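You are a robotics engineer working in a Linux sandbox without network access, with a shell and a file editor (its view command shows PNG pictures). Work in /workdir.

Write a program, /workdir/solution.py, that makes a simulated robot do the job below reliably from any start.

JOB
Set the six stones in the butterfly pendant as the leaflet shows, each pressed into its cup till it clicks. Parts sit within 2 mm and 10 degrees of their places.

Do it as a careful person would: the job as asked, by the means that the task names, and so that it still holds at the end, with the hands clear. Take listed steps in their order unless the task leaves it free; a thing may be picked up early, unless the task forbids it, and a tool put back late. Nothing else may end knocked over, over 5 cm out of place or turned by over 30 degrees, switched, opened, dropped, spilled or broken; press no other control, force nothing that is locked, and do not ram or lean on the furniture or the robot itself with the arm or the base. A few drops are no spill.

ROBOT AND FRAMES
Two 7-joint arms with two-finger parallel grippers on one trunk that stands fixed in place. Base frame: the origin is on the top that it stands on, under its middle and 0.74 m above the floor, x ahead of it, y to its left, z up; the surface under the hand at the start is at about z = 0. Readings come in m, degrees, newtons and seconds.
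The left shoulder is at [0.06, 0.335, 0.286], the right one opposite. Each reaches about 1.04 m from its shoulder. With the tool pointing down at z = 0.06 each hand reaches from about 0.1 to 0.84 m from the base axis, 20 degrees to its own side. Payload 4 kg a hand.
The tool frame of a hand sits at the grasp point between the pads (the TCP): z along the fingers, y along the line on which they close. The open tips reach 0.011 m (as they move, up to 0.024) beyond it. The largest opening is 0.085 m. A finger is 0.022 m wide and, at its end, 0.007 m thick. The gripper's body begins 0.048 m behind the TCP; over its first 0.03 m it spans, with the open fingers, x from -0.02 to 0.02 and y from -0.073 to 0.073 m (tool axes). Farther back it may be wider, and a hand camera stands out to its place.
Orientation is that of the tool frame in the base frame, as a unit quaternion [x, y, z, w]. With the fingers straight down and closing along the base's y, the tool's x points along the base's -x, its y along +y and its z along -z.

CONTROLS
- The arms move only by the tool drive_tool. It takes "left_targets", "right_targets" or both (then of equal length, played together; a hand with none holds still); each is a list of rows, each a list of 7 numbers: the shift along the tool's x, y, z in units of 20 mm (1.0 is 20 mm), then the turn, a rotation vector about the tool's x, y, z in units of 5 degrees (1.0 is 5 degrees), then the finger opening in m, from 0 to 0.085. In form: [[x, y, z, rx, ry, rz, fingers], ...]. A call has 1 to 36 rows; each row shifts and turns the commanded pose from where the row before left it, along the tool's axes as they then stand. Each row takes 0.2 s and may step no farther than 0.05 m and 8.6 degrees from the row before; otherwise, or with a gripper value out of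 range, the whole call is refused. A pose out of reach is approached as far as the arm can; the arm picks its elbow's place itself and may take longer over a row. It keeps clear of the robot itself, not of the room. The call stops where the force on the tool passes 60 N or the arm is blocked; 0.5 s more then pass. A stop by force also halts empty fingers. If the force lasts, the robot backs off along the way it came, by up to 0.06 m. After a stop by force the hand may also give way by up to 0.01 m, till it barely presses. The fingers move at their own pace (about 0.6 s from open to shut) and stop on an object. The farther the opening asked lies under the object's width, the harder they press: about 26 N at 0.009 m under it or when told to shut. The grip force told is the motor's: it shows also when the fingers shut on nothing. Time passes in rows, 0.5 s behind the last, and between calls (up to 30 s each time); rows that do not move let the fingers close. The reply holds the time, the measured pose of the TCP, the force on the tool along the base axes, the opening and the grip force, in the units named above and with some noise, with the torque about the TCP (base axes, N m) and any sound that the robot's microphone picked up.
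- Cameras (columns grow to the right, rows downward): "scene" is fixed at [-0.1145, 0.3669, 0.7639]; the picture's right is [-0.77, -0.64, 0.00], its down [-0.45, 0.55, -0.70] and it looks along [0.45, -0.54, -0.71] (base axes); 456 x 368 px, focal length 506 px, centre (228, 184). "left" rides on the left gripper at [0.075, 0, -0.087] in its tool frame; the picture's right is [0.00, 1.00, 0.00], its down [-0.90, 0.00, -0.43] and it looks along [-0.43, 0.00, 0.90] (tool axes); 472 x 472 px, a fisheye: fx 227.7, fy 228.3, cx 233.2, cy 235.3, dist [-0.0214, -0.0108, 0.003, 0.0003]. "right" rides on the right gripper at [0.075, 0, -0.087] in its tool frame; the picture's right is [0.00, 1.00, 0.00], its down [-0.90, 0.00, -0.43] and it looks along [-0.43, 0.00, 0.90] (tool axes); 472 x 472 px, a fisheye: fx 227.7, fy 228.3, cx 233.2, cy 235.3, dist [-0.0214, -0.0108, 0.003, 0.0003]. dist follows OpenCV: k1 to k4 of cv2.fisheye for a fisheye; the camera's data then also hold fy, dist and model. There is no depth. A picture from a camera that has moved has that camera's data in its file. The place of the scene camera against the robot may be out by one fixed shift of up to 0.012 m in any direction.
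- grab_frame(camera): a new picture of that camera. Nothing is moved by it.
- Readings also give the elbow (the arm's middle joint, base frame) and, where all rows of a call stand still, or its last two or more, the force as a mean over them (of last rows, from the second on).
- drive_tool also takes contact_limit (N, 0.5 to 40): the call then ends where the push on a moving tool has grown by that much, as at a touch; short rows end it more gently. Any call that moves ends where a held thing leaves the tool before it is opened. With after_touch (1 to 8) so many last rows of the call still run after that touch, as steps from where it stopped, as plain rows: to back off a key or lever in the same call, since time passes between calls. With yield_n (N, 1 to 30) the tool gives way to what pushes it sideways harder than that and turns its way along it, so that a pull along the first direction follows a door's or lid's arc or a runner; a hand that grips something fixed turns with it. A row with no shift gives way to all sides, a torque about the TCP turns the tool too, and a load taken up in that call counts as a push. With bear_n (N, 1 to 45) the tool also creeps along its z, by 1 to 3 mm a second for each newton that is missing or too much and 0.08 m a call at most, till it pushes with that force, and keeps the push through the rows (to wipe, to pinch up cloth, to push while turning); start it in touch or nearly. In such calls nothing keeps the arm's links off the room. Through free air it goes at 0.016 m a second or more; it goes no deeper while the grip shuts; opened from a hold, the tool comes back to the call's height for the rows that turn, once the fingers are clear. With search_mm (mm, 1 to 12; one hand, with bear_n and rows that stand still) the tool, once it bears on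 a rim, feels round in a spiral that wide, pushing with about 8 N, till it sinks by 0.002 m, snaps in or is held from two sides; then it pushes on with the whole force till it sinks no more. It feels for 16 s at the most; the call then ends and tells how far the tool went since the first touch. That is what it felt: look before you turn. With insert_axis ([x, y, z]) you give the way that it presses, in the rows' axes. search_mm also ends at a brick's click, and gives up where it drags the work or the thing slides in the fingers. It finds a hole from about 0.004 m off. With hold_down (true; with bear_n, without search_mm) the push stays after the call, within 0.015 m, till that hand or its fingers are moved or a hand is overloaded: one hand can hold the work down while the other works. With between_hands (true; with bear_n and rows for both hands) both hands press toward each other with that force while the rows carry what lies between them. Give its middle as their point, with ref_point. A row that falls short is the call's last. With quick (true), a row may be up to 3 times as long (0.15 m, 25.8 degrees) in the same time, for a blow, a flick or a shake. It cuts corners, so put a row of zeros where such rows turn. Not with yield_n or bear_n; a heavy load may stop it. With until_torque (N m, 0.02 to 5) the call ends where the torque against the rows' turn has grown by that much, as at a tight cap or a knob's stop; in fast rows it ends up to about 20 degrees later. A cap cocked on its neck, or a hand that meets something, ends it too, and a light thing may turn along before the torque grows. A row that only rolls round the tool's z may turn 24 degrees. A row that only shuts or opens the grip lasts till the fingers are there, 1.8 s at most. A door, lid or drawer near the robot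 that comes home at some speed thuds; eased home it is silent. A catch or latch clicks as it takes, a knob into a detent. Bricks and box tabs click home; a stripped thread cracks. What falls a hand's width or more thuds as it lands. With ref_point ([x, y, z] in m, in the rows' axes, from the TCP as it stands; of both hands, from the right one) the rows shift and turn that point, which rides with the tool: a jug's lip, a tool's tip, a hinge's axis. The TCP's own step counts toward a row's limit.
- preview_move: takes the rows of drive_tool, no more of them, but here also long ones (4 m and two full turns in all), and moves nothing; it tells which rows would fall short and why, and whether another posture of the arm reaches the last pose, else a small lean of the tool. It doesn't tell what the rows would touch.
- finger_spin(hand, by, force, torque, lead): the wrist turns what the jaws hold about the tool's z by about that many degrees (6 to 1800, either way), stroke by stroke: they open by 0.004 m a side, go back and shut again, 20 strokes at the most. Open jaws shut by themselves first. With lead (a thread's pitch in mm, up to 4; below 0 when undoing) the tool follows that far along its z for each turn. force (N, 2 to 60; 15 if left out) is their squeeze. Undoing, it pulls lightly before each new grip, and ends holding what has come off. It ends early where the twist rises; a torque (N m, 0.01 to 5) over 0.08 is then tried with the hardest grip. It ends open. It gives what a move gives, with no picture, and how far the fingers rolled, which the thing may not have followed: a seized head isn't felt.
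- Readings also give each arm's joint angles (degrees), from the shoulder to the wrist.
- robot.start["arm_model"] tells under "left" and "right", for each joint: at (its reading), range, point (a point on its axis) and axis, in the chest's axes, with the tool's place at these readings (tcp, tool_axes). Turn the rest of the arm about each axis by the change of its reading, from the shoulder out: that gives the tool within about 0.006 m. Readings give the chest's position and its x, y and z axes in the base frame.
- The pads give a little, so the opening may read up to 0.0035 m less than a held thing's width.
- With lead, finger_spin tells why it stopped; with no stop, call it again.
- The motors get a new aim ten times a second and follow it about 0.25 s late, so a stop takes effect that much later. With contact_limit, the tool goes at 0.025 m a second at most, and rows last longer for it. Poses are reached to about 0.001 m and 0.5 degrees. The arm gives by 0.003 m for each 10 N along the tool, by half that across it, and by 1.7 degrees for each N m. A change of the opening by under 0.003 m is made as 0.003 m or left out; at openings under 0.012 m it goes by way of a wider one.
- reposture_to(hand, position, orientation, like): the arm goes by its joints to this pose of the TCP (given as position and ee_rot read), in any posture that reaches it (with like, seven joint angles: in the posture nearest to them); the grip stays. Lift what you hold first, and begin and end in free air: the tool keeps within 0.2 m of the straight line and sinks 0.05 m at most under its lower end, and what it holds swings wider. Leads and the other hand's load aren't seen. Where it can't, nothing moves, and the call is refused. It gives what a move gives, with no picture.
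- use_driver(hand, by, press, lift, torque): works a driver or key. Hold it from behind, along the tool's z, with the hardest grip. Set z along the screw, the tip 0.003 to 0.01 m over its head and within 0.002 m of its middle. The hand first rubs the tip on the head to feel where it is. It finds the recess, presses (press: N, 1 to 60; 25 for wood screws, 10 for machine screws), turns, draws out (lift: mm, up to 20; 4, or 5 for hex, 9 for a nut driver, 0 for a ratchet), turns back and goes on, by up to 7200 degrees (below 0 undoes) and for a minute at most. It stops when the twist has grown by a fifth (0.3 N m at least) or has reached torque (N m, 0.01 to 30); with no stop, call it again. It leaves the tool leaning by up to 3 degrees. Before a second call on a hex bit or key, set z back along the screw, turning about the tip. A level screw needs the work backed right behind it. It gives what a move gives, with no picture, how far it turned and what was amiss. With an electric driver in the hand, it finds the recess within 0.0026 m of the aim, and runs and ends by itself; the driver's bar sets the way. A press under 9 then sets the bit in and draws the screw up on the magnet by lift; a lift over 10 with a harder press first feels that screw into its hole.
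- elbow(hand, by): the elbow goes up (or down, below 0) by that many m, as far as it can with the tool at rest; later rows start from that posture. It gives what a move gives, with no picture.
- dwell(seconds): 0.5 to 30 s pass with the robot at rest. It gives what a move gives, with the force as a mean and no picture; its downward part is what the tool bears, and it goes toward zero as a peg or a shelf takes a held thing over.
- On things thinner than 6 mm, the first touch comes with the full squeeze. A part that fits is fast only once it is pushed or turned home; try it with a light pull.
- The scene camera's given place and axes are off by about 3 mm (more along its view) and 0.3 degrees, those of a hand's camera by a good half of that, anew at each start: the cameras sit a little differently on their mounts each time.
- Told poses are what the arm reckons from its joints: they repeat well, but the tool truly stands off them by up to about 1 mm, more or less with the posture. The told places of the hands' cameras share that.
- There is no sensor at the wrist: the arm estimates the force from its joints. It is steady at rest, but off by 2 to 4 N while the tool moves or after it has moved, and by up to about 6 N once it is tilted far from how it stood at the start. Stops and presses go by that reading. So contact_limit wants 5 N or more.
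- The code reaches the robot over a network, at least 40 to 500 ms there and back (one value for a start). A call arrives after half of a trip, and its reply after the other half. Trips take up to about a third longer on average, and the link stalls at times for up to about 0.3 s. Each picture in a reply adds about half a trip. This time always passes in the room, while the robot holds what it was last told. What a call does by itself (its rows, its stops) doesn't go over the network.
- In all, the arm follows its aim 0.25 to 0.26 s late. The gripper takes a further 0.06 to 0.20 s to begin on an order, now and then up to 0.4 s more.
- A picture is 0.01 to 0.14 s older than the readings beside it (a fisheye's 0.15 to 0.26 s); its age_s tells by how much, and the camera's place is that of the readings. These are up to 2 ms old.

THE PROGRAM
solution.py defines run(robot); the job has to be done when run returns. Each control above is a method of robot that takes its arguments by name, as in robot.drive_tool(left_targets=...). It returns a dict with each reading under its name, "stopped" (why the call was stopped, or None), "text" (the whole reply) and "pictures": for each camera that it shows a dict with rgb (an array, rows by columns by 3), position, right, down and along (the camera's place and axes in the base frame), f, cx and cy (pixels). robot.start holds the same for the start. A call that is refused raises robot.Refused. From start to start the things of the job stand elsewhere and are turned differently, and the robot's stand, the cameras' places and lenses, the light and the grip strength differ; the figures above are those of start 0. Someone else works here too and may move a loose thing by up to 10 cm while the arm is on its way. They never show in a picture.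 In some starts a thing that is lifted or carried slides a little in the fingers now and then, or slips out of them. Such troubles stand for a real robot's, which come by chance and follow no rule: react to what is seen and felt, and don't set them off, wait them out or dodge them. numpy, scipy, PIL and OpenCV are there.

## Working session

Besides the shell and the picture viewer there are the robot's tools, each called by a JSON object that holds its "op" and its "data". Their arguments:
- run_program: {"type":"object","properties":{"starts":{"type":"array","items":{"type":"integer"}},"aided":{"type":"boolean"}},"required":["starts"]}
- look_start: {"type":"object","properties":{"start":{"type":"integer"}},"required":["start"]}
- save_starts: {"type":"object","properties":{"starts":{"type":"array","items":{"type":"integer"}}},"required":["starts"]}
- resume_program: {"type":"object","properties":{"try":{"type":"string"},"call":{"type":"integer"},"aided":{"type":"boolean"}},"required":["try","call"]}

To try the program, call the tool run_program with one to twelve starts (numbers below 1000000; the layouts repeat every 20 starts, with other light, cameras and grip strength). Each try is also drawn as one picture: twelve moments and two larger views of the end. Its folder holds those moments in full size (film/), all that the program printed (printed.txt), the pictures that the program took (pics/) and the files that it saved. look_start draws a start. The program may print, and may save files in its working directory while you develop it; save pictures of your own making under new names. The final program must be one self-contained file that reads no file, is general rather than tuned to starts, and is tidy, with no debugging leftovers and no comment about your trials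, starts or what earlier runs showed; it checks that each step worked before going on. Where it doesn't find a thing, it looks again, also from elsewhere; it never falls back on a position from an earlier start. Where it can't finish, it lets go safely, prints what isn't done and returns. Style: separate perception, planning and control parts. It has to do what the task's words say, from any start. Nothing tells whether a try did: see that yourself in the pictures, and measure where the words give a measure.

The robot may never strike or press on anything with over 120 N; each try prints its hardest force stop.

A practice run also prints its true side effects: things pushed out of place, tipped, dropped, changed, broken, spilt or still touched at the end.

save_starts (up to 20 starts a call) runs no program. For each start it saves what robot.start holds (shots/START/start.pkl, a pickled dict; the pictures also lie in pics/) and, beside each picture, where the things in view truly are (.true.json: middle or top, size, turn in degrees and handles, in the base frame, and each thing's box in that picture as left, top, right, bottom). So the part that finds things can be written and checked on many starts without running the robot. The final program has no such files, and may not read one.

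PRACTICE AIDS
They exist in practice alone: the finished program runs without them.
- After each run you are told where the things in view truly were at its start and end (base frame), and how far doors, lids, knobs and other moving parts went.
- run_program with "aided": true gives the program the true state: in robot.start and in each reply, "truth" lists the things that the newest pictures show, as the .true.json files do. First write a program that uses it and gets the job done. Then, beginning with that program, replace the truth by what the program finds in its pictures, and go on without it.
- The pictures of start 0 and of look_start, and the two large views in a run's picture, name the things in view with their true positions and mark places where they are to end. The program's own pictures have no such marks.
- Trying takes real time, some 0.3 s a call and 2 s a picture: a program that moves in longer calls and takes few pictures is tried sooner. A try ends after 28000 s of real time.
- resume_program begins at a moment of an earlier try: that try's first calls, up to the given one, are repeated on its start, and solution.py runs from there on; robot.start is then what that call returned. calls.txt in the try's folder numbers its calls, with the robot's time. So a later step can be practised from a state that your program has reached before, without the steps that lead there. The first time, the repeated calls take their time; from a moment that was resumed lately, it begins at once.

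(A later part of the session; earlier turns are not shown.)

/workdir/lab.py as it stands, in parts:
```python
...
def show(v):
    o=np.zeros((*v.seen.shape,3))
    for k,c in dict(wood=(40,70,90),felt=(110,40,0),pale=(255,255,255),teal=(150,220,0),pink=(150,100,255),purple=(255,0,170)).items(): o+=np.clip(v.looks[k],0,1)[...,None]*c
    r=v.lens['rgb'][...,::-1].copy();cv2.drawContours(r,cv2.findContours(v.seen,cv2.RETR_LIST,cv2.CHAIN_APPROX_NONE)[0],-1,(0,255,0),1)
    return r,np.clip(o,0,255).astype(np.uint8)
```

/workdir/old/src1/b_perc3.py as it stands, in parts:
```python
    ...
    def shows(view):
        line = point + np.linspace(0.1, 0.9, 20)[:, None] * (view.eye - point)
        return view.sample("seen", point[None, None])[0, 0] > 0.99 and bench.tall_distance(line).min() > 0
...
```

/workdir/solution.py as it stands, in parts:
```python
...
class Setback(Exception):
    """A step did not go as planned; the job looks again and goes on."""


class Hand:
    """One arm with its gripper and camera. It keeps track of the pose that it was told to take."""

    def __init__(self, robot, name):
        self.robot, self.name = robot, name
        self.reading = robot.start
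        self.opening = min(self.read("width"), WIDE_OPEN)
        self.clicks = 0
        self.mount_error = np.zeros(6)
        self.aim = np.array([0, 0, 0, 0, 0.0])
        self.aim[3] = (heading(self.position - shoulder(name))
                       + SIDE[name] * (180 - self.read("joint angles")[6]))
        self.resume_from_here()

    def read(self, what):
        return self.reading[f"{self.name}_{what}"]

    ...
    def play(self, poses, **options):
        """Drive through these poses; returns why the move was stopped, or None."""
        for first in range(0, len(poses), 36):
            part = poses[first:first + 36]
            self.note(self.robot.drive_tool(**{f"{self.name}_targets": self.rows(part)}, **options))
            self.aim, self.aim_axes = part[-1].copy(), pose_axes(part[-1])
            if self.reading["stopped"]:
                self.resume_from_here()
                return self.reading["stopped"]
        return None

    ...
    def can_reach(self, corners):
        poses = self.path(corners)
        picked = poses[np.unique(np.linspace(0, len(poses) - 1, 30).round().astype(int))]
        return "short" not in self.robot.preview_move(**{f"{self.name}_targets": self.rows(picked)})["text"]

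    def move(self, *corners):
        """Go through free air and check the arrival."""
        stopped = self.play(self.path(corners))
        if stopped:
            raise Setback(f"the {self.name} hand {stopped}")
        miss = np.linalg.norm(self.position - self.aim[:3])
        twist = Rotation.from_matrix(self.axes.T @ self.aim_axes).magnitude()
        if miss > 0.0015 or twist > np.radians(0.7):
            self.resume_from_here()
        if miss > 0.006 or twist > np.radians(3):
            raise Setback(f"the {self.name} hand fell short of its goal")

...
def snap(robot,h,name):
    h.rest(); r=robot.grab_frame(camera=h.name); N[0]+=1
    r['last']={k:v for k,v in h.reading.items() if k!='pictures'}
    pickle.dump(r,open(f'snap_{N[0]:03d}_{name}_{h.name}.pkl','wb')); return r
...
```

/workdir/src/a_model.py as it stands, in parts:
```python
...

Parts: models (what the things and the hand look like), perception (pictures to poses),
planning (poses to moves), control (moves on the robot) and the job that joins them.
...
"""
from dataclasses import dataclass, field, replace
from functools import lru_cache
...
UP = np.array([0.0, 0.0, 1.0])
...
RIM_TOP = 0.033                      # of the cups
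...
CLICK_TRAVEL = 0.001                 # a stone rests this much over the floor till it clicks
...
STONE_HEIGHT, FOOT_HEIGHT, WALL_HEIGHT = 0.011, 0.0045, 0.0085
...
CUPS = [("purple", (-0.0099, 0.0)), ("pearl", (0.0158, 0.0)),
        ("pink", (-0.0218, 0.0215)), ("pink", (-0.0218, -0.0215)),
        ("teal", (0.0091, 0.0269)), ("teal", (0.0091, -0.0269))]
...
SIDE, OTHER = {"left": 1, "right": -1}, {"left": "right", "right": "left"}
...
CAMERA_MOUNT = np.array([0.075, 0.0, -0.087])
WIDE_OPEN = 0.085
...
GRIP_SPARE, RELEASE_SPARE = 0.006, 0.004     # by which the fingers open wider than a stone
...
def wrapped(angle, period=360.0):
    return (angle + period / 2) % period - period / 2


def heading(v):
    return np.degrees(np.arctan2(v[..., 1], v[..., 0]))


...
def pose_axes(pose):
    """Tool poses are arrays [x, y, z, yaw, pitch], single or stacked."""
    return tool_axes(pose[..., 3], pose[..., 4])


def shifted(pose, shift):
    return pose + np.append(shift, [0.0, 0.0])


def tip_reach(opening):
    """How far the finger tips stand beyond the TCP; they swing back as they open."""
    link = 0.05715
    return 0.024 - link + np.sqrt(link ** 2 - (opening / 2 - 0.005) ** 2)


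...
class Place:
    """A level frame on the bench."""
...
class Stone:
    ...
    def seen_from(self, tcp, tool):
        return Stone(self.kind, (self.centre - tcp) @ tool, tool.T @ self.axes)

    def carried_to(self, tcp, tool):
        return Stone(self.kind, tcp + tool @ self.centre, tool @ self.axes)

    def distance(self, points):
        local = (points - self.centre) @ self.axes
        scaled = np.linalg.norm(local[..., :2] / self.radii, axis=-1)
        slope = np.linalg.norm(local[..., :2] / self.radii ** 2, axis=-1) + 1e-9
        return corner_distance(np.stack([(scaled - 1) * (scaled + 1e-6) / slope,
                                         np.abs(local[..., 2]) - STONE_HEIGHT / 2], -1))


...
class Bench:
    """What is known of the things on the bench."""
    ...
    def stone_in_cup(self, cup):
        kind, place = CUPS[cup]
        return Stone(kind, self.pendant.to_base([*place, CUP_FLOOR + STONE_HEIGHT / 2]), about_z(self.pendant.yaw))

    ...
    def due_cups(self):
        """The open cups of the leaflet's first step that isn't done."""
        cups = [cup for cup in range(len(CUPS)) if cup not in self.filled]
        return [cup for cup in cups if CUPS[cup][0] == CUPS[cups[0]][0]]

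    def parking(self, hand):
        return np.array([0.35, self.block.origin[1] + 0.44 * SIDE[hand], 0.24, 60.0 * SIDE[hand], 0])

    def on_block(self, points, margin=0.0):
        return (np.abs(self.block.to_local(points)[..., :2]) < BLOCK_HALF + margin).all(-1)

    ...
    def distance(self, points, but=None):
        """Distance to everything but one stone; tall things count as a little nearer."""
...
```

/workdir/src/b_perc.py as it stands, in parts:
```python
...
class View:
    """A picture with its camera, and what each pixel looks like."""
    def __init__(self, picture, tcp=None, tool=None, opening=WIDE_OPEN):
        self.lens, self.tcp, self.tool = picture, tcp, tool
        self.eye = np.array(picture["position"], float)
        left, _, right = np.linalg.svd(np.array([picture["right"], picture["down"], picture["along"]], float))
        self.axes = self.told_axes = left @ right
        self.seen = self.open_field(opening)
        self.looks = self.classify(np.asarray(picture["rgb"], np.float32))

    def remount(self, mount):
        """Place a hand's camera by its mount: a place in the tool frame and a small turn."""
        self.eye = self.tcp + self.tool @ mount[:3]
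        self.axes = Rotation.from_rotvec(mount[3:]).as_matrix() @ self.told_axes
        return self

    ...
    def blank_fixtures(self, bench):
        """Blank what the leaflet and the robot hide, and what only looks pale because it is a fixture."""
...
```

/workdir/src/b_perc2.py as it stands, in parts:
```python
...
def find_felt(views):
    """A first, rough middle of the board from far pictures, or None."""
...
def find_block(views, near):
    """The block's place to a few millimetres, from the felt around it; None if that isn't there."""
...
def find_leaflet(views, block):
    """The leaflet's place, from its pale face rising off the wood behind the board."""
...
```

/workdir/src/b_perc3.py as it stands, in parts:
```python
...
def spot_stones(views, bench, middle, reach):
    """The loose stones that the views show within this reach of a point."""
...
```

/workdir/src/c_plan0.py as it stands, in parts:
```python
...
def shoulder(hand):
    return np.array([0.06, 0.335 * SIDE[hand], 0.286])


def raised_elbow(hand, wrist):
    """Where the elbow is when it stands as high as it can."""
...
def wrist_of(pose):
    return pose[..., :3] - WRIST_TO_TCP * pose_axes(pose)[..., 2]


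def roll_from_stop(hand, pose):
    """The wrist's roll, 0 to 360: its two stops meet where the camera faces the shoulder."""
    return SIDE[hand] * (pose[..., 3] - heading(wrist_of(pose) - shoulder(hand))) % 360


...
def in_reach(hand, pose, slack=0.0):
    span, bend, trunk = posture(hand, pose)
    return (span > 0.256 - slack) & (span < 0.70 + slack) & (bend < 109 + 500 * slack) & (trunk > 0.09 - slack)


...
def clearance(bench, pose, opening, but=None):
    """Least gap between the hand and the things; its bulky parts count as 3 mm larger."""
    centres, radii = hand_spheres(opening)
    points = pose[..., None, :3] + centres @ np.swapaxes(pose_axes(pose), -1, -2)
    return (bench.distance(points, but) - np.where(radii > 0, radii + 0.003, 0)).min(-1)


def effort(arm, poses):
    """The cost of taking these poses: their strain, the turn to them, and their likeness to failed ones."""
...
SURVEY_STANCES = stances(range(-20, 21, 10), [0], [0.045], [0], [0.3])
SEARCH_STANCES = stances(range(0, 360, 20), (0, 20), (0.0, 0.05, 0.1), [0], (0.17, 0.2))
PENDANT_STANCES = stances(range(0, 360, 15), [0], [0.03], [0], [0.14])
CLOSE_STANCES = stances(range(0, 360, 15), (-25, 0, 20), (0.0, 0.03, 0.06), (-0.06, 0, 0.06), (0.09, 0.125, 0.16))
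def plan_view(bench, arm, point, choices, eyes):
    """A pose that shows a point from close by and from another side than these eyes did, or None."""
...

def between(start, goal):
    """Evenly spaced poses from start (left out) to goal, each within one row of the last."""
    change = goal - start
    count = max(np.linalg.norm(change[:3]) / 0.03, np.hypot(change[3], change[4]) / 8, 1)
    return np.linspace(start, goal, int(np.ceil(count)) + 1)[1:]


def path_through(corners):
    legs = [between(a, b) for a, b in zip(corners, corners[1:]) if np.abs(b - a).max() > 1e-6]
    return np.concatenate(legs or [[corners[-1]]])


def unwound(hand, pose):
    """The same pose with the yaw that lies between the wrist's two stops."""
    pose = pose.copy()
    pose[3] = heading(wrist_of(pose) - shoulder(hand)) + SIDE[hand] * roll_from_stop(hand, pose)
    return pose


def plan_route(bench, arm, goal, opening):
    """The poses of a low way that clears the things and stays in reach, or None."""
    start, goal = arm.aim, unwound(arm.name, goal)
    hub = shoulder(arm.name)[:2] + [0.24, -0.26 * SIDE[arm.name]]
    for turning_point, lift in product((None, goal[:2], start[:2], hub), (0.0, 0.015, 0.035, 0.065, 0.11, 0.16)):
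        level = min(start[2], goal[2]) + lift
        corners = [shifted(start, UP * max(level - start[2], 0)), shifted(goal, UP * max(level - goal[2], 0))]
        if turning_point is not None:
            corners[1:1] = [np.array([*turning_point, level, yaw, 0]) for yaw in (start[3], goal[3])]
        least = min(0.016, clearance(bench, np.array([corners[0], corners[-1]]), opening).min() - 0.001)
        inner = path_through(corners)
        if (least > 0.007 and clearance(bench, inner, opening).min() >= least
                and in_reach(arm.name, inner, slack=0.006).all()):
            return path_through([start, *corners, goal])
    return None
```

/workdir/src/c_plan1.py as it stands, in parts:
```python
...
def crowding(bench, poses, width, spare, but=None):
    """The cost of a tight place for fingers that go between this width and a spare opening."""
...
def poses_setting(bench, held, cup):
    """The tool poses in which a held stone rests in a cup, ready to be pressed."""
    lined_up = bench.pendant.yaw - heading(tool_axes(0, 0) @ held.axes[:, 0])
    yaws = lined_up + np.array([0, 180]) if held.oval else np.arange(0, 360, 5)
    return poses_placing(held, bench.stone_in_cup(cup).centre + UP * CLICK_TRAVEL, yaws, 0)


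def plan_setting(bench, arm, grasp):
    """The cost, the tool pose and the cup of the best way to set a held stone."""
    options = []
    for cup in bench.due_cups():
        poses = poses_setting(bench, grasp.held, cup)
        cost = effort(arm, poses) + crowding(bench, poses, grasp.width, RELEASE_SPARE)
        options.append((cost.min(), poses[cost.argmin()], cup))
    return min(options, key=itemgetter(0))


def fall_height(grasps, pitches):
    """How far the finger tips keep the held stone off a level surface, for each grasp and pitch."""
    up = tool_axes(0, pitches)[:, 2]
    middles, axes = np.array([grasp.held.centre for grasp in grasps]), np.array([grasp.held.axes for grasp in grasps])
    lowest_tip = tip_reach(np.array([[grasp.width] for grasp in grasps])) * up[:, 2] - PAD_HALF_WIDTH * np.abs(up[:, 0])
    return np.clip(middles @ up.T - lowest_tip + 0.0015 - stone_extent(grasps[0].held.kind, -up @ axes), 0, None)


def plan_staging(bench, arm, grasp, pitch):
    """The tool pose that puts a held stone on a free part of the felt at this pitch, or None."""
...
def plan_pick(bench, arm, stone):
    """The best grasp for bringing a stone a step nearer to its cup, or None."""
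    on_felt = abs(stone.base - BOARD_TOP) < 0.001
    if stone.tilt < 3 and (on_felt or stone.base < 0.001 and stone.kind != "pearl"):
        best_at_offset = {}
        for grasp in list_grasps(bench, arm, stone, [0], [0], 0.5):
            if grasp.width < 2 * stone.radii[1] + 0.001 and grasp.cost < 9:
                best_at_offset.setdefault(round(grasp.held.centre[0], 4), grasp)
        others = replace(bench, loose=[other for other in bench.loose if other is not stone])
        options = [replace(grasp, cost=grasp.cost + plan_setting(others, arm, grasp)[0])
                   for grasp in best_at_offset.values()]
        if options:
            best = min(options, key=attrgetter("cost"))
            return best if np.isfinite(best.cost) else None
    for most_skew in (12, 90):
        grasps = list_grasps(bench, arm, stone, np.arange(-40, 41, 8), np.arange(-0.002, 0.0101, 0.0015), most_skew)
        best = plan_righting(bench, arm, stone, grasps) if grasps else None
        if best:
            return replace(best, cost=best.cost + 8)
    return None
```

```bash
cd /workdir && python3 - <<'E'
s=open('src/c_plan0.py').read()
i=s.index('def plan_route')
s=s[:i]+'''def plan_route(bench, arm, goal, opening):
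    """The poses of a low way that stays in reach and leaves room for a stone under the fingers, or None."""
    def room(poses):
        return clearance(bench, shifted(poses, -UP * 0.018), opening).min()

    start, goal = arm.aim, unwound(arm.name, goal)
    hub = shoulder(arm.name)[:2] + [0.24, -0.26 * SIDE[arm.name]]
    for turning_point, lift in product((None, goal[:2], start[:2], hub), (0.0, 0.015, 0.03, 0.05, 0.08, 0.12, 0.17)):
        level = min(start[2], goal[2]) + lift
        corners = [shifted(start, UP * max(level - start[2], 0)), shifted(goal, UP * max(level - goal[2], 0))]
        least = min(0.006, room(np.array(corners)) - 0.0005)
        if turning_point is not None:
            corners[1:1] = [np.array([*turning_point, level, yaw, 0]) for yaw in (start[3], goal[3])]
        inner = path_through(corners, 0.01)
        if least > 0.0005 and in_reach(arm.name, inner, slack=0.006).all() and room(inner) >= least:
            return path_through([start, *corners, goal])
    return None
'''
i=s.index('def between');j=s.index('def unwound')
s=s[:i]+'''def path_through(corners, step=0.03):
    """Evenly spaced poses from the first corner (left out) to the last, each within one row of the one before."""
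    legs = []
    for start, goal in zip(corners, corners[1:]):
        change = goal - start
        count = max(np.linalg.norm(change[:3]) / step, np.hypot(change[3], change[4]) / 8)
        legs += list(np.linspace(start, goal, int(np.ceil(count - 1e-6)) + 1)[1:])
    return np.array(legs or corners[-1:])


'''+s[j:]
open('src/c_plan0.py','w').write(s)

s=open('src/b_perc.py').read()
s=s.replace("        self.axes = Rotation.from_rotvec(mount[3:]).as_matrix() @ self.told_axes\n","        self.axes = Rotation.from_rotvec(mount[3:]).as_matrix() @ self.told_axes\n")
open('src/b_perc.py','w').write(s)
E
cat > src/d_ctrl.py <<'E'


# ======================================================================================
# Control
# ======================================================================================

HOVER = 0.04                         # the last stretch down to a stone or a cup is straight and by feel
TOUCH, HELD_PRESS, TIP_PRESS = 8, 18, 55     # newtons


class Setback(Exception):
    """A step did not go as planned; the job looks again and goes on."""


class Hand(Arm):
    """One arm with its gripper and camera. It keeps track of the pose that it was told to take."""

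    def __init__(self, robot, name):
        super().__init__(name, np.zeros(5))
        self.robot, self.reading = robot, robot.start
        self.opening = self.width
        self.clicks, self.mount, self.grasp = 0, None, None
        self.aim[3] = heading(self.position - shoulder(name)) + SIDE[name] * (180 - self.read("joint angles")[6])
        self.resume_from_here()

    def read(self, what):
        return self.reading[f"{self.name}_{what}"]

    @property
    def position(self):
        return np.array(self.read("position"))

    @property
    def axes(self):
        return Rotation.from_quat(self.read("ee_rot")).as_matrix()

    @property
    def width(self):
        return min(self.read("width"), WIDE_OPEN)

    @property
    def loaded(self):
        return self.opening == 0 and self.width > 0.005

    def resume_from_here(self):
        axes = self.aim_axes = self.axes
        yaw = self.aim[3] + wrapped(heading(axes[:, 1]) - 90 - self.aim[3])
        self.aim = np.array([*self.position, yaw, np.degrees(np.arctan2(axes[2, 0], -axes[2, 2]))])

    def targets(self, poses):
        position, axes, rows = self.aim[:3], self.aim_axes, []
        for pose in poses:
            turn = Rotation.from_matrix(axes.T @ pose_axes(pose)).as_rotvec(degrees=True)
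            rows.append([float(v) for v in (*(axes.T @ (pose[:3] - position) / 0.02), *(turn / 5), self.opening)])
            position, axes = pose[:3], pose_axes(pose)
        return {f"{self.name}_targets": rows}

    def call(self, control, **arguments):
        try:
            reply = getattr(self.robot, control)(**arguments)
        except self.robot.Refused as refusal:
            raise Setback(f"{control} was refused: {refusal}") from refusal
        heard = [line for line in reply["text"].splitlines() if line.startswith("heard")]
        self.clicks += any("snap" in line or "click" in line for line in heard)
        if f"{self.name}_position" in reply:
            self.reading = reply
        return reply

    def play(self, poses, **options):
        """Drive through these poses; returns why the move was stopped, or None."""
        for first in range(0, len(poses), 36):
            part = poses[first:first + 36]
            stopped = self.call("drive_tool", **self.targets(part), **options)["stopped"]
            self.aim, self.aim_axes = part[-1].copy(), pose_axes(part[-1])
            if stopped:
                self.resume_from_here()
                return stopped
        return None

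    def line_to(self, pose):
        return path_through([self.aim, np.array([*pose[:3], self.aim[3] + wrapped(pose[3] - self.aim[3]), pose[4]])])

    def can_follow(self, poses):
        picked = poses[np.unique(np.linspace(0, len(poses) - 1, 36).round().astype(int))]
        return "short" not in self.call("preview_move", **self.targets(picked))["text"]

    def follow(self, poses):
        """Go through free air and check the arrival."""
        stopped = self.play(poses)
        if stopped:
            raise Setback(f"the {self.name} hand was stopped: {stopped}")
        miss = np.linalg.norm(self.position - self.aim[:3])
        twist = np.degrees(Rotation.from_matrix(self.axes.T @ self.aim_axes).magnitude())
        if miss > 0.002 or twist > 1:
            self.resume_from_here()
        if miss > 0.006 or twist > 3:
            self.shunned.append(poses[-1])
            raise Setback(f"the {self.name} hand fell short of its goal")

    def raise_elbow(self):
        sag = raised_elbow(self.name, wrist_of(self.aim))[2] - self.read("elbow")[2]
        if sag > 0.04:
            self.call("elbow", hand=self.name, by=float(min(sag, 0.3)))

    def travel(self, bench, goal, above=0.0):
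        """Go to a pose, or to this far above it, clear of all things and elbow high; False if there is no way."""
        route = plan_route(bench, self, shifted(goal, UP * above), self.width)
        if route is None or not self.can_follow(np.array([*route, shifted(route[-1], -UP * above)])):
            self.shunned.append(goal)
            return False
        for stage in np.array_split(route, 1 + int(np.ptp(route[:, 4]) // 30)):
            self.follow(stage)
            self.raise_elbow()
        return True

    def rise(self, height=HOVER):
        self.follow(self.line_to(shifted(self.aim, UP * height)))

    def lower(self, pose):
        """Go straight to a pose by feel; returns how far above it the tool stays."""
        self.play(self.line_to(pose), contact_limit=TOUCH)
        return self.position[2] - pose[2]

    def set_opening(self, opening):
        self.opening = float(np.clip(opening, 0, WIDE_OPEN))
        self.play(self.aim[None])

    def look(self):
        self.call("dwell", seconds=0.5)
        picture = self.call("grab_frame", camera=self.name)["pictures"][self.name]
        view = View(picture, self.position, self.axes, self.width)
        return view if self.mount is None else view.remount(self.mount)

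    def pick(self, grasp, stone):
        """From above a stone: take it and lift it."""
        if self.lower(grasp.pose) > 0.0015:
            self.rise()
            self.shunned.append(grasp.pose)
            raise Setback(f"the fingers met something on their way down to the {stone.kind} stone")
        held = stone.seen_from(self.position, self.aim_axes)
        held.centre[1] = 0
        self.set_opening(0)
        self.grasp = replace(grasp, held=held)
        self.rise()
        if not self.loaded:
            raise Setback(f"the fingers came up without the {stone.kind} stone")

    def release(self, spare):
        self.set_opening(self.width + spare)
        self.grasp = None
        self.rise()

    def enter(self, pose):
        """From above a cup: lower the held stone into it. False if it stays on the rim."""
        goal = pose
        for _ in range(3):
            self.lower(shifted(goal, UP * 0.005))
            goal = shifted(goal, 0.7 * (pose[:3] - self.position) * [1, 1, 0])
            if self.lower(shifted(goal, -UP * 0.002)) < 0.002 + 0.0011:
                return True
        return False

    def press(self, force):
        """Push down in small steps till it clicks, the force is reached or the tool sinks; then ease off."""
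        clicks, top = self.clicks, self.position[2]
        for _ in range(30):
            if self.clicks > clicks or self.read("force")[2] > force or top - self.position[2] > 0.002:
                break
            if self.play(self.line_to(shifted(self.aim, -UP * 0.0015))):
                break
        self.play(self.line_to(shifted(self.aim, UP * (self.position[2] - self.aim[2]))))
E
cat > src/e_job.py <<'E'


# ======================================================================================
# The job
# ======================================================================================

class Job:
    """Looks, takes the leaflet's next stone one step nearer to its cup, and looks again."""

    def __init__(self, robot):
        self.robot = robot
        self.hands = {name: Hand(robot, name) for name in SIDE}
        self.hand, self.bench = self.hands["right"], None
        self.surveyed, self.vacant = False, []

    def run(self):
        tries = Counter()
        while not (self.bench and not self.bench.due_cups()):
            done = len(self.bench.filled) if self.bench else 0
            tries[done] += 1
            if tries[done] > 20:
                break
            try:
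                self.advance()
            except Setback as setback:
                print(f"Looking again: {setback}.")
                self.surveyed = False
        self.finish()

    def advance(self):
        if self.bench is None:
            self.find_board()
        if self.bench.idle is None:
            self.park(self.hands[OTHER[self.hand.name]])
        if self.hand.loaded:
            self.put_down(self.hand.grasp.put_pitch or 0)
        if not self.surveyed:
            self.survey()
        stone = self.choose_stone()
        if plan_view(self.bench, self.hand, stone.centre, CLOSE_STANCES, []) is None:
            return self.change_hands()
        stone, views = self.examine(stone)
        for cup in self.bench.due_cups():
            if stone.tilt < 10 and np.linalg.norm(stone.centre - self.bench.stone_in_cup(cup).centre) < 0.0025:
                return self.press_home(cup)
        grasp = plan_pick(self.bench, self.hand, stone)
        if self.other_hand_is_better(stone, grasp):
            return self.change_hands()
        self.take(stone, grasp, views)
        if self.hand.grasp.put_pitch is None:
            return self.set_stone()
        return self.put_down(self.hand.grasp.put_pitch)

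    def finish(self):
        """Let go of what is held, clear the hand away and tell what isn't done."""
        with suppress(Setback):
            if self.hand.loaded:
                self.hand.lower(shifted(self.hand.aim, -UP * self.hand.aim[2]))
                self.hand.release(RELEASE_SPARE)
            if self.bench:
                self.park(self.hand)
        missing = [kind for cup, (kind, _) in enumerate(CUPS) if not self.bench or cup not in self.bench.filled]
        print(f"Not set: {', '.join(missing)}." if missing else "All six stones are set.")

    # ---- Getting about ----

    def reach(self, plan, above=0.0):
        """Travel to the pose that a plan gives; where the arm can't take it, plan anew."""
        for _ in range(8):
            pose = plan()
            if pose is None:
                break
            if self.hand.travel(self.bench, pose, above):
                return pose
        raise Setback(f"the {self.hand.name} hand found no way")

    def park(self, hand):
        self.bench.idle = None if self.bench.idle == hand.name else self.bench.idle
        if not hand.travel(self.bench, self.bench.parking(hand.name)):
            raise Setback(f"the {hand.name} hand found no way to its parking place")
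        self.bench.idle = hand.name

    def change_hands(self):
        self.park(self.hand)
        self.hand, self.surveyed = self.hands[OTHER[self.hand.name]], False

    def other_hand_is_better(self, stone, grasp):
        if grasp and grasp.put_pitch is None and grasp.cost < 4:
            return False
        other = plan_pick(replace(self.bench, idle=self.hand.name), self.hands[OTHER[self.hand.name]], stone)
        if not grasp and not other:
            raise Setback(f"neither hand can take the {stone.kind} stone")
        return not grasp or bool(other) and other.cost < grasp.cost - 3

    # ---- Looking ----

    def look_at(self, point, choices, count=1):
        views = []
        for _ in range(count):
            self.reach(lambda: plan_view(self.bench, self.hand, point, choices, [view.eye for view in views]))
            if self.hand.opening < WIDE_OPEN:
                self.hand.set_opening(WIDE_OPEN)
            views.append(self.hand.look())
        return views

    def find_board(self):
        """Find the board from where the hands are, and draw them back from the leaflet behind it."""
        views = [View(self.hand.call("grab_frame", camera="scene")["pictures"]["scene"])]
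        middle = find_felt(views + [hand.look() for hand in self.hands.values()])
        if middle is None:
            for hand in self.hands.values():
                turn = SIDE[hand.name] * (60 if roll_from_stop(hand.name, hand.aim) < 270 else -240)
                hand.follow(path_through([hand.aim, hand.aim + [0, 0, 0, turn, 0]]))
            raise Setback("the board isn't in sight")
        for hand in self.hands.values():
            hand.follow(hand.line_to(shifted(hand.aim, [min(middle[0] + 0.08 - hand.aim[0], 0), 0, 0])))
        self.bench = Bench(Place(middle, 0.0), Place(middle + [0.13, 0, 0], 0.0))

    def survey(self):
        """Look over the whole board: where the block, the leaflet and the loose stones are."""
        bench = self.bench
        views = [view for side in np.array([-1, 1]) * -SIDE[self.hand.name]
                 for view in self.look_at(bench.block.origin + [0, 0.13 * side, 0], SURVEY_STANCES)]
        middle = find_felt(views)
        block = find_block(views, bench.block.origin if middle is None else middle)
        leaflet = block and find_leaflet(views, block)
        if not leaflet:
            raise Setback("the board and the leaflet don't show clearly")
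        bench.block, bench.leaflet = block, leaflet
        self.inspect_pendant(views)
        self.note_stones(views, bench.block.origin, 0.45)
        self.surveyed = True

    def inspect_pendant(self, far_views=()):
        """Measure the pendant's place. A hand's first look also measures how its camera sits."""
        bench, hand = self.bench, self.hand
        first = hand.mount is None
        views = self.look_at(bench.block.origin + UP * RIM_TOP, PENDANT_STANCES, 3 if first else 2)
        fit = fit_block([*views, *far_views], bench.block, np.append(CAMERA_MOUNT, np.zeros(3)) if first else None)
        if fit is None:
            raise Setback("the block isn't where it was")
        bench.block, hand.mount = fit[0], fit[1] if first else hand.mount
        play, match = fit_pendant(views, bench.block, bench.filled)
        if match < 0.1:
            raise Setback("the pendant doesn't show on its block")
        bench.play = play
        return views

    def note_stones(self, views, middle, reach):
        """Replace what is known of the loose stones near a point by what these views show."""
        bench = self.bench
        found = spot_stones([view.blank_fixtures(bench) for view in views], bench, middle, reach)
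        bench.loose = found + [stone for stone in bench.loose if np.linalg.norm(stone.centre - middle) > reach
                               and all(other.distance(stone.centre) > 0.002 for other in found)]
        return found

    def search(self, kind):
        """Look all round the board from closer by, till a stone of this kind shows."""
        for ahead, aside in ((0, 0), (0.1, 0.1), (0.08, 0.28), (-0.08, 0.28), (-0.12, 0.1),
                             (-0.12, -0.1), (-0.08, -0.28), (0.08, -0.28), (0.1, -0.1)):
            point = self.bench.block.origin + [ahead, aside, 0]
            with suppress(Setback):
                found = self.note_stones(self.look_at(point, SEARCH_STANCES, 2), point, 0.14)
                if any(stone.kind == kind for stone in found):
                    return

    def choose_stone(self):
        """The loose stone for the step that is due, the handiest first."""
        kind = CUPS[self.bench.due_cups()[0]][0]

        def candidates():
            return [stone for stone in self.bench.loose if stone.kind == kind
                    and all(np.linalg.norm(stone.centre - place) > 0.01 for place in self.vacant)]

        if not candidates():
            self.vacant.clear()
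            self.search(kind)
        if not candidates():
            raise Setback(f"no {kind} stone is in sight")
        return min(candidates(), key=lambda stone: np.linalg.norm(stone.centre - self.hand.position)
                   - self.bench.on_block(stone.centre))

    def examine(self, stone):
        """A stone as it shows from three sides, and those views."""
        views = self.look_at(stone.centre, CLOSE_STANCES, 3)
        found = [other for other in self.note_stones(views, stone.centre, 0.045) if other.kind == stone.kind]
        if not found:
            self.vacant.append(stone.centre)
            raise Setback(f"the {stone.kind} stone isn't where it was")
        return min(found, key=lambda other: np.linalg.norm(other.centre - stone.centre)), views

    # ---- Handling ----

    def take(self, stone, grasp, views):
        hand = self.hand
        hand.set_opening(grasp.width + GRIP_SPARE)
        if not hand.travel(self.bench, grasp.pose, HOVER):
            raise Setback(f"the {hand.name} hand found no way to the {stone.kind} stone")
        last = hand.look().blank_fixtures(self.bench)
        _, seen = refine_stone([*views, last], self.bench, stone, [0.0003, 0.0003, 0, 0, 0, 0], 0.001, 3)
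        hand.pick(replace(grasp, pose=shifted(grasp.pose, seen.centre - stone.centre)), seen)
        self.bench.loose = [other for other in self.bench.loose if other is not stone]
        if grasp.put_pitch is None and abs(hand.width - grasp.width) > 0.0008:
            raise Setback(f"the {stone.kind} stone sits askew in the fingers")

    def put_down(self, pitch):
        """Put the held stone on a free part of the felt."""
        hand, held = self.hand, self.hand.grasp.held
        if plan_staging(self.bench, hand, hand.grasp, pitch) is None:
            pitch = hand.grasp.pose[4]
        pose = self.reach(lambda: plan_staging(self.bench, hand, hand.grasp, pitch), HOVER)
        if hand.lower(pose) > 0.008:
            hand.rise()
            hand.shunned.append(pose)
            raise Setback("something is in the way on the felt")
        hand.release(GRIP_SPARE)
        self.bench.loose.append(held.carried_to(pose[:3], pose_axes(pose)))

    def set_stone(self):
        """Carry the held stone to its cup and press it in."""
        bench, hand = self.bench, self.hand
        pose = self.reach(lambda: plan_setting(bench, hand, hand.grasp), HOVER)
        fit = fit_block([hand.look()], bench.block)
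        if fit is None:
            raise Setback("the block isn't where it was")
        bench.block = fit[0]
        cup = min(bench.due_cups(), key=lambda cup: np.linalg.norm(bench.stone_in_cup(cup).centre - pose[:3]))
        pose = min(poses_setting(bench, hand.grasp.held, cup), key=lambda other: abs(wrapped(other[3] - pose[3])))
        clicks = hand.clicks
        if not hand.enter(pose) or not hand.loaded:
            hand.rise()
            raise Setback(f"the {CUPS[cup][0]} stone didn't go into its cup")
        if hand.clicks == clicks:
            hand.press(HELD_PRESS)
        hand.release(RELEASE_SPARE)
        if hand.clicks == clicks:
            return self.press_home(cup)
        return self.confirm(cup)

    def press_home(self, cup):
        """Press a stone that rests in its cup with the closed finger tips."""
        hand, stone = self.hand, self.bench.stone_in_cup(cup)
        poses = np.array([[*stone.centre + UP * (STONE_HEIGHT / 2 + CLICK_TRAVEL + tip_reach(0)), yaw, 0]
                          for yaw in range(0, 360, 15)])
        pose = self.reach(lambda: poses[effort(hand, poses).argmin()], HOVER)
        hand.set_opening(0)
        clicks = hand.clicks
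        if abs(hand.lower(shifted(pose, -UP * 0.003)) - 0.003) < 0.002:
            hand.press(TIP_PRESS)
        hand.rise()
        if hand.clicks == clicks:
            raise Setback(f"the {stone.kind} stone didn't click")
        self.confirm(cup)

    def confirm(self, cup):
        """Count a stone that has clicked as set, and check that it shows in its cup."""
        bench = self.bench
        bench.filled.append(cup)
        bench.loose = [stone for stone in bench.loose if bench.stone_in_cup(cup).distance(stone.centre) > 0]
        self.inspect_pendant()


def run(robot):
    Job(robot).run()
E
python3 - <<'E'
s=open('/workdir/src/c_plan1.py').read()
i=s.index('def plan_setting');j=s.index('def fall_height')
s=s[:i]+'''def rate_settings(bench, arm, grasp):
    """The tool poses in which a held stone rests in a cup that is due, and their costs."""
    poses = np.concatenate([poses_setting(bench, grasp.held, cup) for cup in bench.due_cups()])
    return poses, effort(arm, poses) + crowding(bench, poses, grasp.width, RELEASE_SPARE)


def plan_setting(bench, arm, grasp):
    poses, cost = rate_settings(bench, arm, grasp)
    return poses[cost.argmin()] if np.isfinite(cost.min()) else None


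'''+s[j:]
s=s.replace("plan_setting(others, arm, grasp)[0])","rate_settings(others, arm, grasp)[1].min())")
open('/workdir/src/c_plan1.py','w').write(s)
s=open('/workdir/src/a_model.py').read()
s=s.replace("from dataclasses import","from collections import Counter\nfrom contextlib import suppress\nfrom dataclasses import")
open('/workdir/src/a_model.py','w').write(s)
E
cat > src/dev.py <<'E'


import pickle, time
VERBOSE = False
SAVE = True
TRUTH = {}
def r1(v, k=1000): return np.round(np.asarray(v, float) * k, 1).tolist()
LOG = open('log.txt', 'w')
def log(*a, show=False):
    print(*a, file=LOG, flush=True)
    if show or VERBOSE: print(*a)
def wrap(cls, name):
    def deco(f):
        old = getattr(cls, name)
        setattr(cls, name, lambda self, *a, **k: f(old, self, *a, **k))
    return deco
N = [0, 'x', 0.0]
@wrap(Hand, 'call')
def _(old, h, control, **k):
    r = old(h, control, **k)
    N[2] = r.get('t', N[2])
    ex = [l for l in r['text'].split('\n') if not l.startswith(('t:', 'left_', 'right_', 'chest')) and 'joints allow' not in l and l != 'taken']
    if control == 'grab_frame':
        N[0] += 1
        if SAVE and k['camera'] != 'scene':
            d = dict(r); d['last'] = {a: b for a, b in h.reading.items() if a != 'pictures'}; d['mount'] = h.mount
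            b = JOB[0].bench
            if b: d['bench'] = dict(block=(b.block.origin, b.block.yaw), leaflet=(b.leaflet.origin, b.leaflet.yaw), play=(b.play.origin, b.play.yaw), filled=list(b.filled), idle=b.idle, loose=[(s.kind, s.centre, s.axes) for s in b.loose])
            pickle.dump(d, open(f'snap_{N[0]:03d}_{N[1]}_{h.name}.pkl', 'wb'))
        TRUTH['last'] = r.get('truth') or []
        log(f'  snap {N[0]} {N[1]}')
    elif control == 'preview_move':
        if 'short' in r['text']: log('  preview:', r['text'][:300])
    elif control != 'dwell' or ex:
        log(f"  t{r['t']:.0f} {control[:5]} {h.name[0]} p{r1(h.position)} w{h.read('width')*1000:.1f} g{h.read('finger_force'):.0f} F{h.read('force')} j{np.round(h.read('joint angles')).astype(int).tolist()} ez{h.read('elbow')[2]:.2f}", *ex)
    return r
JOB = []
@wrap(Job, 'run')
def _(old, j):
    JOB.append(j); t0 = time.process_time(); old(j); log(f'end t={N[2]:.0f} cpu={time.process_time()-t0:.0f}', show=True)
for _n in ('survey', 'inspect_pendant', 'search', 'examine', 'take', 'put_down', 'set_stone', 'press_home', 'change_hands'):
    def _f(old, j, *a, _n=_n, **k):
        N[1] = _n.split('_')[0] + (a[0].kind if _n in ('examine', 'take') else '')
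        log(f'== {_n} t={N[2]:.0f}', show=_n in ('search', 'press_home', 'change_hands'))
        if _n == 'take':
            s, g = a[:2]
            log(f'take {s.kind} {j.hand.name[0]} at {r1(s.centre)} tilt {s.tilt:.0f} yaw/pitch {r1(g.pose[3:],1)} put {g.put_pitch} along {g.held.centre[0]*1e3:.1f} skew {g.skew:.0f} cost {g.cost:.1f}', show=g.put_pitch is not None)
        try: return old(j, *a, **k)
        except Setback as e: log('SETBACK', _n, e); raise
    wrap(Job, _n)(_f)
@wrap(Job, 'note_stones')
def _(old, j, views, middle, reach):
    spot_stones.log.clear(); R = old(j, views, middle, reach)
    log('spotted', [(s.kind, r1(s.centre), round(s.tilt)) for s in R], spot_stones.log)
    T = [t for t in TRUTH['last'] if 'stone' in t['name']]
    if T: log('truth', [(t['name'][:4], t['centre'], t['tilt']) for t in T])
    return R
_refine = refine_stone
def refine_stone(views, bench, stone, steps, spacing, halvings):
    v, s = _refine(views, bench, stone, steps, spacing, halvings)
    if steps[0] == 0.0003 and halvings == 3 and N[1].startswith('take'):
        v1, s1 = _refine(views[-1:], bench, stone, steps, spacing, halvings)
        log('hover refit', stone.kind, 'all', round(v), r1((s.centre - stone.centre) @ views[-1].tool), 'single', round(v1), r1((s1.centre - stone.centre) @ views[-1].tool))
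    return v, s
_fp = fit_pendant
def fit_pendant(*a):
    p, m = _fp(*a); log('pendant', r1(p.origin), round(p.yaw, 1), 'match', round(m, 2), 'block', r1(a[1].origin), round(a[1].yaw, 2)); return p, m
_fb = fit_block
def fit_block(views, block, mount=None):
    r = _fb(views, block, mount)
    log('block', len(views), r and (r1(r[0].origin - block.origin), round(r[0].yaw - block.yaw, 2)), getattr(fit_block, 'last', (0, 0, 0))[1:]); return r
RES = []
@wrap(Hand, 'enter')
def _(old, h, pose):
    marks = []; lower = h.lower
    def spy(p):
        r = lower(p); marks.append(r1((h.position - pose[:3]) @ pose_axes(pose) * [1, 1, -1])); return r
    h.lower = spy
    try: ok = old(h, pose)
    finally: del h.lower
    log('enter', h.grasp.held.kind, f'w{h.width*1e3:.1f}', marks[1::2], ok, show=len(marks) > 2); RES.append(f'{h.grasp.held.kind[:3]}{marks[-1][2]}')
    return ok
@wrap(Hand, 'press')
def _(old, h, force):
    c = h.clicks; F = []; play = h.play
    def spy(*a, **k):
        r = play(*a, **k); F.append(h.read('force')[2]); return r
    h.play = spy
    try: old(h, force)
    finally: del h.play
    log('press', F, h.clicks - c); RES.append(f"{max(F):.0f}N{'' if h.clicks > c else '!'}")
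@wrap(Job, 'finish')
def _(old, j):
    old(j); log(*RES, show=True)
E
cat > build.py <<'E'
import sys
s=''.join(open(f'/workdir/src/{f}.py').read() for f in('a_model','b_perc','b_perc2','b_perc3','c_plan0','c_plan1','d_ctrl','e_job'))
for a in sys.argv[1:]: s+=open(f'/workdir/src/{a}.py').read()
open('/workdir/solution.py','w').write(s)
compile(s,'solution.py','exec')
E
python3 build.py dev && wc solution.py
```

```text
 1558  9083 76848 solution.py
```

{"op": "run_program", "data": {"starts": [3], "aided": true}}

```text
start 3: the program ran to its end; ended at 322 s after 361 calls; force stops 0; side effects: none; picture: runs/009_start3/film.png
truly, at the start (base frame, m): purple oval stone middle [0.329, -0.182, 0.017], turned -75.0 degrees; cream pearl stone middle [0.202, -0.076, 0.017], turned -104.0 degrees; teal wing stone middle [0.353, -0.104, 0.017], turned 137.0 degrees; teal wing stone middle [0.344, 0.077, 0.017], turned 58.0 degrees; pink wing stone middle [0.211, 0.134, 0.017], turned 139.0 degrees; pink wing stone middle [0.247, -0.222, 0.017], turned -135.0 degrees; pendant leaflet middle [0.531, -0.104, 0.133], turned -82.0 degrees; butterfly pendant middle [0.286, -0.015, 0.03], turned -90.0 degrees; blue project board middle [0.28, -0.015, 0.016], turned -90.0 degrees; blue thread cone middle [0.657, 0.305, 0.038], turned 90.0 degrees; orange thread cone middle [0.64, 0.363, 0.038], turned 90.0 degrees; green thread cone middle [0.655, 0.42, 0.038], turned 90.0 degrees
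truly, at the end (base frame, m): purple oval stone middle [0.276, -0.015, 0.036], turned -91.0 degrees; cream pearl stone middle [0.302, -0.015, 0.036], turned -104.0 degrees; teal wing stone middle [0.353, -0.104, 0.017], turned 137.0 degrees; teal wing stone middle [0.344, 0.077, 0.017], turned 58.0 degrees; pink wing stone middle [0.211, 0.134, 0.017], turned 139.0 degrees; pink wing stone middle [0.247, -0.222, 0.017], turned -135.0 degrees; beeswax cake middle [0.535, 0.51, 0.007], turned 90.0 degrees; steel bench block middle [0.53, -0.56, 0.01], turned 98.0 degrees; silver wire reel middle [0.63, -0.48, 0.015], turned 90.0 degrees; orange thread cone middle [0.64, 0.363, 0.038], turned 90.0 degrees; green thread cone middle [0.655, 0.42, 0.038], turned 90.0 degrees; ribbon reel middle [0.63, 0.505, 0.011], turned 90.0 degrees; brass wire reel middle [0.645, -0.395, 0.015], turned 90.0 degrees; copper wire reel middle [0.64, -0.565, 0.015], turned 90.0 degrees; pendant leaflet middle [0.531, -0.104, 0.133], turned -82.0 degrees
== change_hands t=180
Looking again: the right hand was stopped: stopped in row 24 (right hand): the arm was blocked (upper arm on something outside); the commanded pose is now the measured one.
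Looking again: the right hand found no way.
Looking again: the right hand found no way.
Looking again: the right hand found no way.
Looking again: the right hand found no way.
Looking again: the right hand found no way.
Looking again: the right hand found no way.
Looking again: the right hand found no way.
Looking again: the right hand found no way.
Looking again: the right hand found no way.
Looking again: the right hand found no way.
Looking again: the right hand found no way.
Looking again: the right hand found no way.
Looking again: the right hand found no way.
Looking again: the right hand found no way.
Looking again: the right hand found no way.
Looking again: the right hand found no way.
Looking again: the right hand found no way.
Looking again: the right hand found no way.
Looking again: the right hand found no way.
Not set: pink, pink, teal, teal.
pur-0.2 13N pea0.2 15N
end t=321 cpu=15
```

```bash
cd /workdir && grep -v '^  snap' runs/009_start3/log.txt | cut -c1-260 | sed -n '1,12p'; echo ...; grep -v '^  ' runs/009_start3/log.txt | cut -c1-330 | head -70;  grep -n -B12 -A14 'blocked' runs/009_start3/log.txt | cut -c1-330 | head -60
```

```text
  t6 drive l p[362.6, 124.2, 240.2] w85.0 g0 F[0.5, -2.7, 2.0] j[3, 16, -39, 105, 11, 63, 134] ez0.69
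  t7 drive r p[327.7, -185.0, 319.6] w85.0 g0 F[0.0, -0.1, 0.0] j[28, 0, 0, 104, 0, 76, 152] ez0.71
  t10 drive l p[350.4, 425.5, 240.1] w85.0 g0 F[0.6, -0.5, 2.3] j[-31, 5, -13, 115, 1, 60, 137] ez0.70
== survey t=10
  t12 drive r p[312.0, -144.5, 212.2] w85.0 g0 F[1.5, -2.0, 1.0] j[32, 8, -5, 117, 1, 55, 143] ez0.70
  t18 drive r p[312.6, 114.2, 212.3] w85.0 g0 F[-1.3, -0.6, -0.7] j[55, 32, -9, 81, 5, 68, 116] ez0.64
== inspect_pendant t=20
  t24 drive r p[326.9, -14.4, 86.3] w85.0 g0 F[-0.8, 0.2, -0.7] j[44, 32, -8, 110, 7, 38, 124] ez0.64
  t33 drive r p[243.1, 8.2, 86.7] w85.0 g0 F[0.7, -1.4, 0.6] j[97, 37, 52, 117, -42, 46, -50] ez0.62
  t39 drive r p[270.1, -57.6, 86.5] w85.0 g0 F[-0.1, -0.6, -1.3] j[69, 26, 22, 124, -18, 33, 42] ez0.66
block 5 ([2.2, -0.6, 0.0], np.float64(0.23)) (np.float64(0.619917750789256), [144, 135, 122, 104, 109])
pendant [-0.0, -0.1, 0.0] -0.0 match 0.21 block [284.6, -15.1, 0.0] -0.02
...
== survey t=10
== inspect_pendant t=20
block 5 ([2.2, -0.6, 0.0], np.float64(0.23)) (np.float64(0.619917750789256), [144, 135, 122, 104, 109])
pendant [-0.0, -0.1, 0.0] -0.0 match 0.21 block [284.6, -15.1, 0.0] -0.02
spotted [('teal', [344.5, 77.2, 16.5], 0), ('teal', [353.4, -104.8, 16.5], 0), ('purple', [329.3, -183.1, 16.5], 0), ('pink', [211.3, 133.3, 16.5], 0), ('pink', [246.7, -221.0, 16.5], 0), ('pearl', [202.7, -76.6, 17.0], 90)] [('teal', [0.343, 0.078, 0.019], 1.0, 'teal', 0.92), ('teal', [0.352, -0.105, 0.019], 1.0, 'teal', 0.92),
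truth [('purp', [0.329, -0.182, 0.017], 0), ('crea', [0.202, -0.076, 0.017], 0), ('teal', [0.353, -0.104, 0.017], 0), ('teal', [0.344, 0.077, 0.017], 0), ('pink', [0.211, 0.134, 0.017], 0), ('pink', [0.247, -0.222, 0.017], 0)]
== examine t=40
spotted [('purple', [328.1, -182.2, 16.5], 0)] [('purple', [0.326, -0.182, 0.019], 0.85, 'purple', 0.79)]
truth [('purp', [0.329, -0.182, 0.017], 0), ('crea', [0.202, -0.076, 0.017], 0), ('teal', [0.353, -0.104, 0.017], 0), ('teal', [0.344, 0.077, 0.017], 0), ('pink', [0.211, 0.134, 0.017], 0), ('pink', [0.247, -0.222, 0.017], 0)]
== take t=58
take purple r at [328.1, -182.2, 16.5] tilt 0 yaw/pitch [195.9, 0.0] put None along 0.0 skew 0 cost 1.1
hover refit purple all 211 [-0.2, -0.0, 0.0] single 221 [-0.3, -0.1, 0.0]
== set_stone t=71
block 1 ([0.4, 0.0, 0.0], np.float64(0.03)) (np.float64(0.49497065453397404), [101])
enter purple w12.1 [[0.1, -0.1, -0.2]] True
press [3.9, 8.5, 10.7, 13.0, 0.9] 1
== inspect_pendant t=87
block 2 ([-0.2, -0.2, 0.0], np.float64(-0.03)) (np.float64(1.1157277535625088), [145, 138])
pendant [0.9, 0.1, 0.0] -0.1 match 0.21 block [284.7, -15.3, 0.0] -0.02
== examine t=99
spotted [('pearl', [201.7, -76.2, 16.5], 0)] [('pale', [0.203, -0.077, 0.019], 0.82, 'pearl', 1.19)]
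truth [('purp', [0.276, -0.015, 0.036], 0), ('crea', [0.202, -0.076, 0.017], 0), ('teal', [0.353, -0.104, 0.017], 0), ('teal', [0.344, 0.077, 0.017], 0), ('pink', [0.211, 0.134, 0.017], 0), ('pink', [0.247, -0.222, 0.017], 0)]
== take t=115
take pearl r at [201.7, -76.2, 16.5] tilt 0 yaw/pitch [180.0, 0.0] put None along 0.0 skew 0 cost 1.1
hover refit pearl all 135 [0.0, 0.0, 0.0] single 138 [0.0, -0.0, -0.0]
== set_stone t=128
block 1 ([0.7, 0.1, 0.0], np.float64(0.02)) (np.float64(0.31812333342826926), [86])
enter pearl w12.1 [[-0.8, 0.1, 0.2]] True
press [3.5, 5.6, 8.3, 13.2, 15.0, -0.1] 1
== inspect_pendant t=145
block 2 ([-0.6, 0.1, 0.0], np.float64(-0.01)) (np.float64(1.1386306781040334), [145, 138])
pendant [0.9, -0.2, 0.0] -0.1 match 0.17 block [284.9, -15.2, 0.0] -0.01
== examine t=157
spotted [('pink', [246.5, -222.1, 16.5], 0)] [('pink', [0.248, -0.223, 0.019], 0.75, 'pink', 0.75)]
truth [('purp', [0.276, -0.015, 0.036], 0), ('crea', [0.302, -0.015, 0.036], 0), ('teal', [0.353, -0.104, 0.017], 0), ('teal', [0.344, 0.077, 0.017], 0), ('pink', [0.211, 0.134, 0.017], 0), ('pink', [0.247, -0.222, 0.017], 0)]
== change_hands t=180
SETBACK change_hands the right hand was stopped: stopped in row 24 (right hand): the arm was blocked (upper arm on something outside); the commanded pose is now the measured one
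== survey t=190
SETBACK survey the right hand found no way
== survey t=198
SETBACK survey the right hand found no way
== survey t=205
SETBACK survey the right hand found no way
== survey t=211
SETBACK survey the right hand found no way
== survey t=218
SETBACK survey the right hand found no way
== survey t=224
SETBACK survey the right hand found no way
== survey t=231
SETBACK survey the right hand found no way
== survey t=237
SETBACK survey the right hand found no way
== survey t=244
SETBACK survey the right hand found no way
== survey t=250
SETBACK survey the right hand found no way
== survey t=256
SETBACK survey the right hand found no way
== survey t=263
SETBACK survey the right hand found no way
== survey t=269
SETBACK survey the right hand found no way
== survey t=276
SETBACK survey the right hand found no way
== survey t=282
SETBACK survey the right hand found no way
== survey t=288
SETBACK survey the right hand found no way
== survey t=295
106-== examine t=157
107-  t160 drive r p[336.7, -256.7, 60.0] w84.6 g0 F[-1.0, 0.2, -0.5] j[73, 36, 43, 138, 4, 16, 81] ez0.62
108-  snap 23 examinepink
109-  t166 drive r p[213.3, -310.2, 59.7] w84.6 g0 F[1.0, -0.4, -1.4] j[54, 40, 52, 139, -29, 43, 53] ez0.61
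110-  t168 elbow r p[212.9, -310.2, 59.5] w84.6 g0 F[0.1, -0.8, 0.7] j[32, 31, 20, 138, -5, 36, 22] ez0.64
111-  snap 24 examinepink
112-  t174 drive r p[199.5, -241.2, 179.5] w84.6 g0 F[1.0, -2.1, -1.8] j[31, -9, 1, 141, -1, 48, -63] ez0.70
113-  t178 drive r p[187.5, -180.5, 69.3] w84.6 g0 F[0.3, -1.0, 0.8] j[60, 27, -4, 135, 18, 37, -170] ez0.66
114-  snap 25 examinepink
115-spotted [('pink', [246.5, -222.1, 16.5], 0)] [('pink', [0.248, -0.223, 0.019], 0.75, 'pink', 0.75)]
116-truth [('purp', [0.276, -0.015, 0.036], 0), ('crea', [0.302, -0.015, 0.036], 0), ('teal', [0.353, -0.104, 0.017], 0), ('teal', [0.344, 0.077, 0.017], 0), ('pink', [0.211, 0.134, 0.017], 0), ('pink', [0.247, -0.222, 0.017], 0)]
117-== change_hands t=180
118:  t190 drive r p[297.0, -368.0, 223.8] w84.6 g0 F[-0.4, -0.9, -1.3] j[80, -34, 64, 130, 31, 64, 19] ez0.64 the right upper arm leant on something, up to 20 N stops so far: 1 stopped in row 24 (right hand): the arm was blocked (upper arm on something outside); the commanded pose is now the measured one
119:SETBACK change_hands the right hand was stopped: stopped in row 24 (right hand): the arm was blocked (upper arm on something outside); the commanded pose is now the measured one
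120-== survey t=190
121-  t194 drive r p[313.0, -154.7, 212.4] w84.6 g0 F[-0.4, -1.4, -1.2] j[151, -43, 80, 120, 44, 75, 72] ez0.60 stops so far: 1
122-  t197 elbow r p[312.9, -155.0, 212.6] w84.6 g0 F[-1.6, -0.7, -1.3] j[156, -12, 116, 120, 13, 56, 113] ez0.70 stops so far: 1
123-  t198 dwell r p[312.8, -155.1, 212.5] w84.6 g0 F[-1.3, -0.6, -1.5] j[156, -12, 116, 120, 13, 56, 113] ez0.70 stops so far: 1
124-  snap 26 survey
125-  preview: right hand would fall short: row 5, 6, 7, 8, 9 (row 5: joint 1 at its end (1 is at the shoulder); short by 0.025 m and 0.0 degrees; another posture of the arm reaches the last pose)
126-  preview: right hand would fall short: row 5, 6, 7, 8, 9, 10 (row 5: joint 1 at its end (1 is at the shoulder); short by 0.018 m and 2.0 degrees; another posture of the arm reaches the last pose)
127-  preview: right hand would fall short: row 5, 6, 7, 8, 9, 10 (row 5: joint 1 at its end (1 is at the shoulder); short by 0.02 m and 3.0 degrees; another posture of the arm reaches the last pose)
128-  preview: right hand would fall short: row 5, 6, 7, 8, 9 (row 5: joint 1 at its end (1 is at the shoulder); short by 0.029 m and 1.0 degrees; another posture of the arm reaches the last pose)
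129-  preview: right hand would fall short: row 5, 6, 7, 8, 9 (row 5: joint 1 at its end (1 is at the shoulder); short by 0.025 m and 0.0 degrees; another posture of the arm reaches the last pose)
130-  preview: right hand would fall short: row 5, 6, 7, 8, 9, 10 (row 5: joint 1 at its end (1 is at the shoulder); short by 0.02 m and 3.0 degrees; another posture of the arm reaches the last pose)
131-  preview: right hand would fall short: row 5, 6, 7, 8, 9, 10 (row 5: joint 1 at its end (1 is at the shoulder); short by 0.016 m and 1.0 degrees; another posture of the arm reaches the last pose)
132-  preview: right hand would fall short: row 5, 6, 7, 8, 9 (row 5: joint 1 at its end (1 is at the shoulder); short by 0.025 m and 0.0 degrees; another posture of the arm reaches the last pose)
133-SETBACK survey the right hand found no way
```

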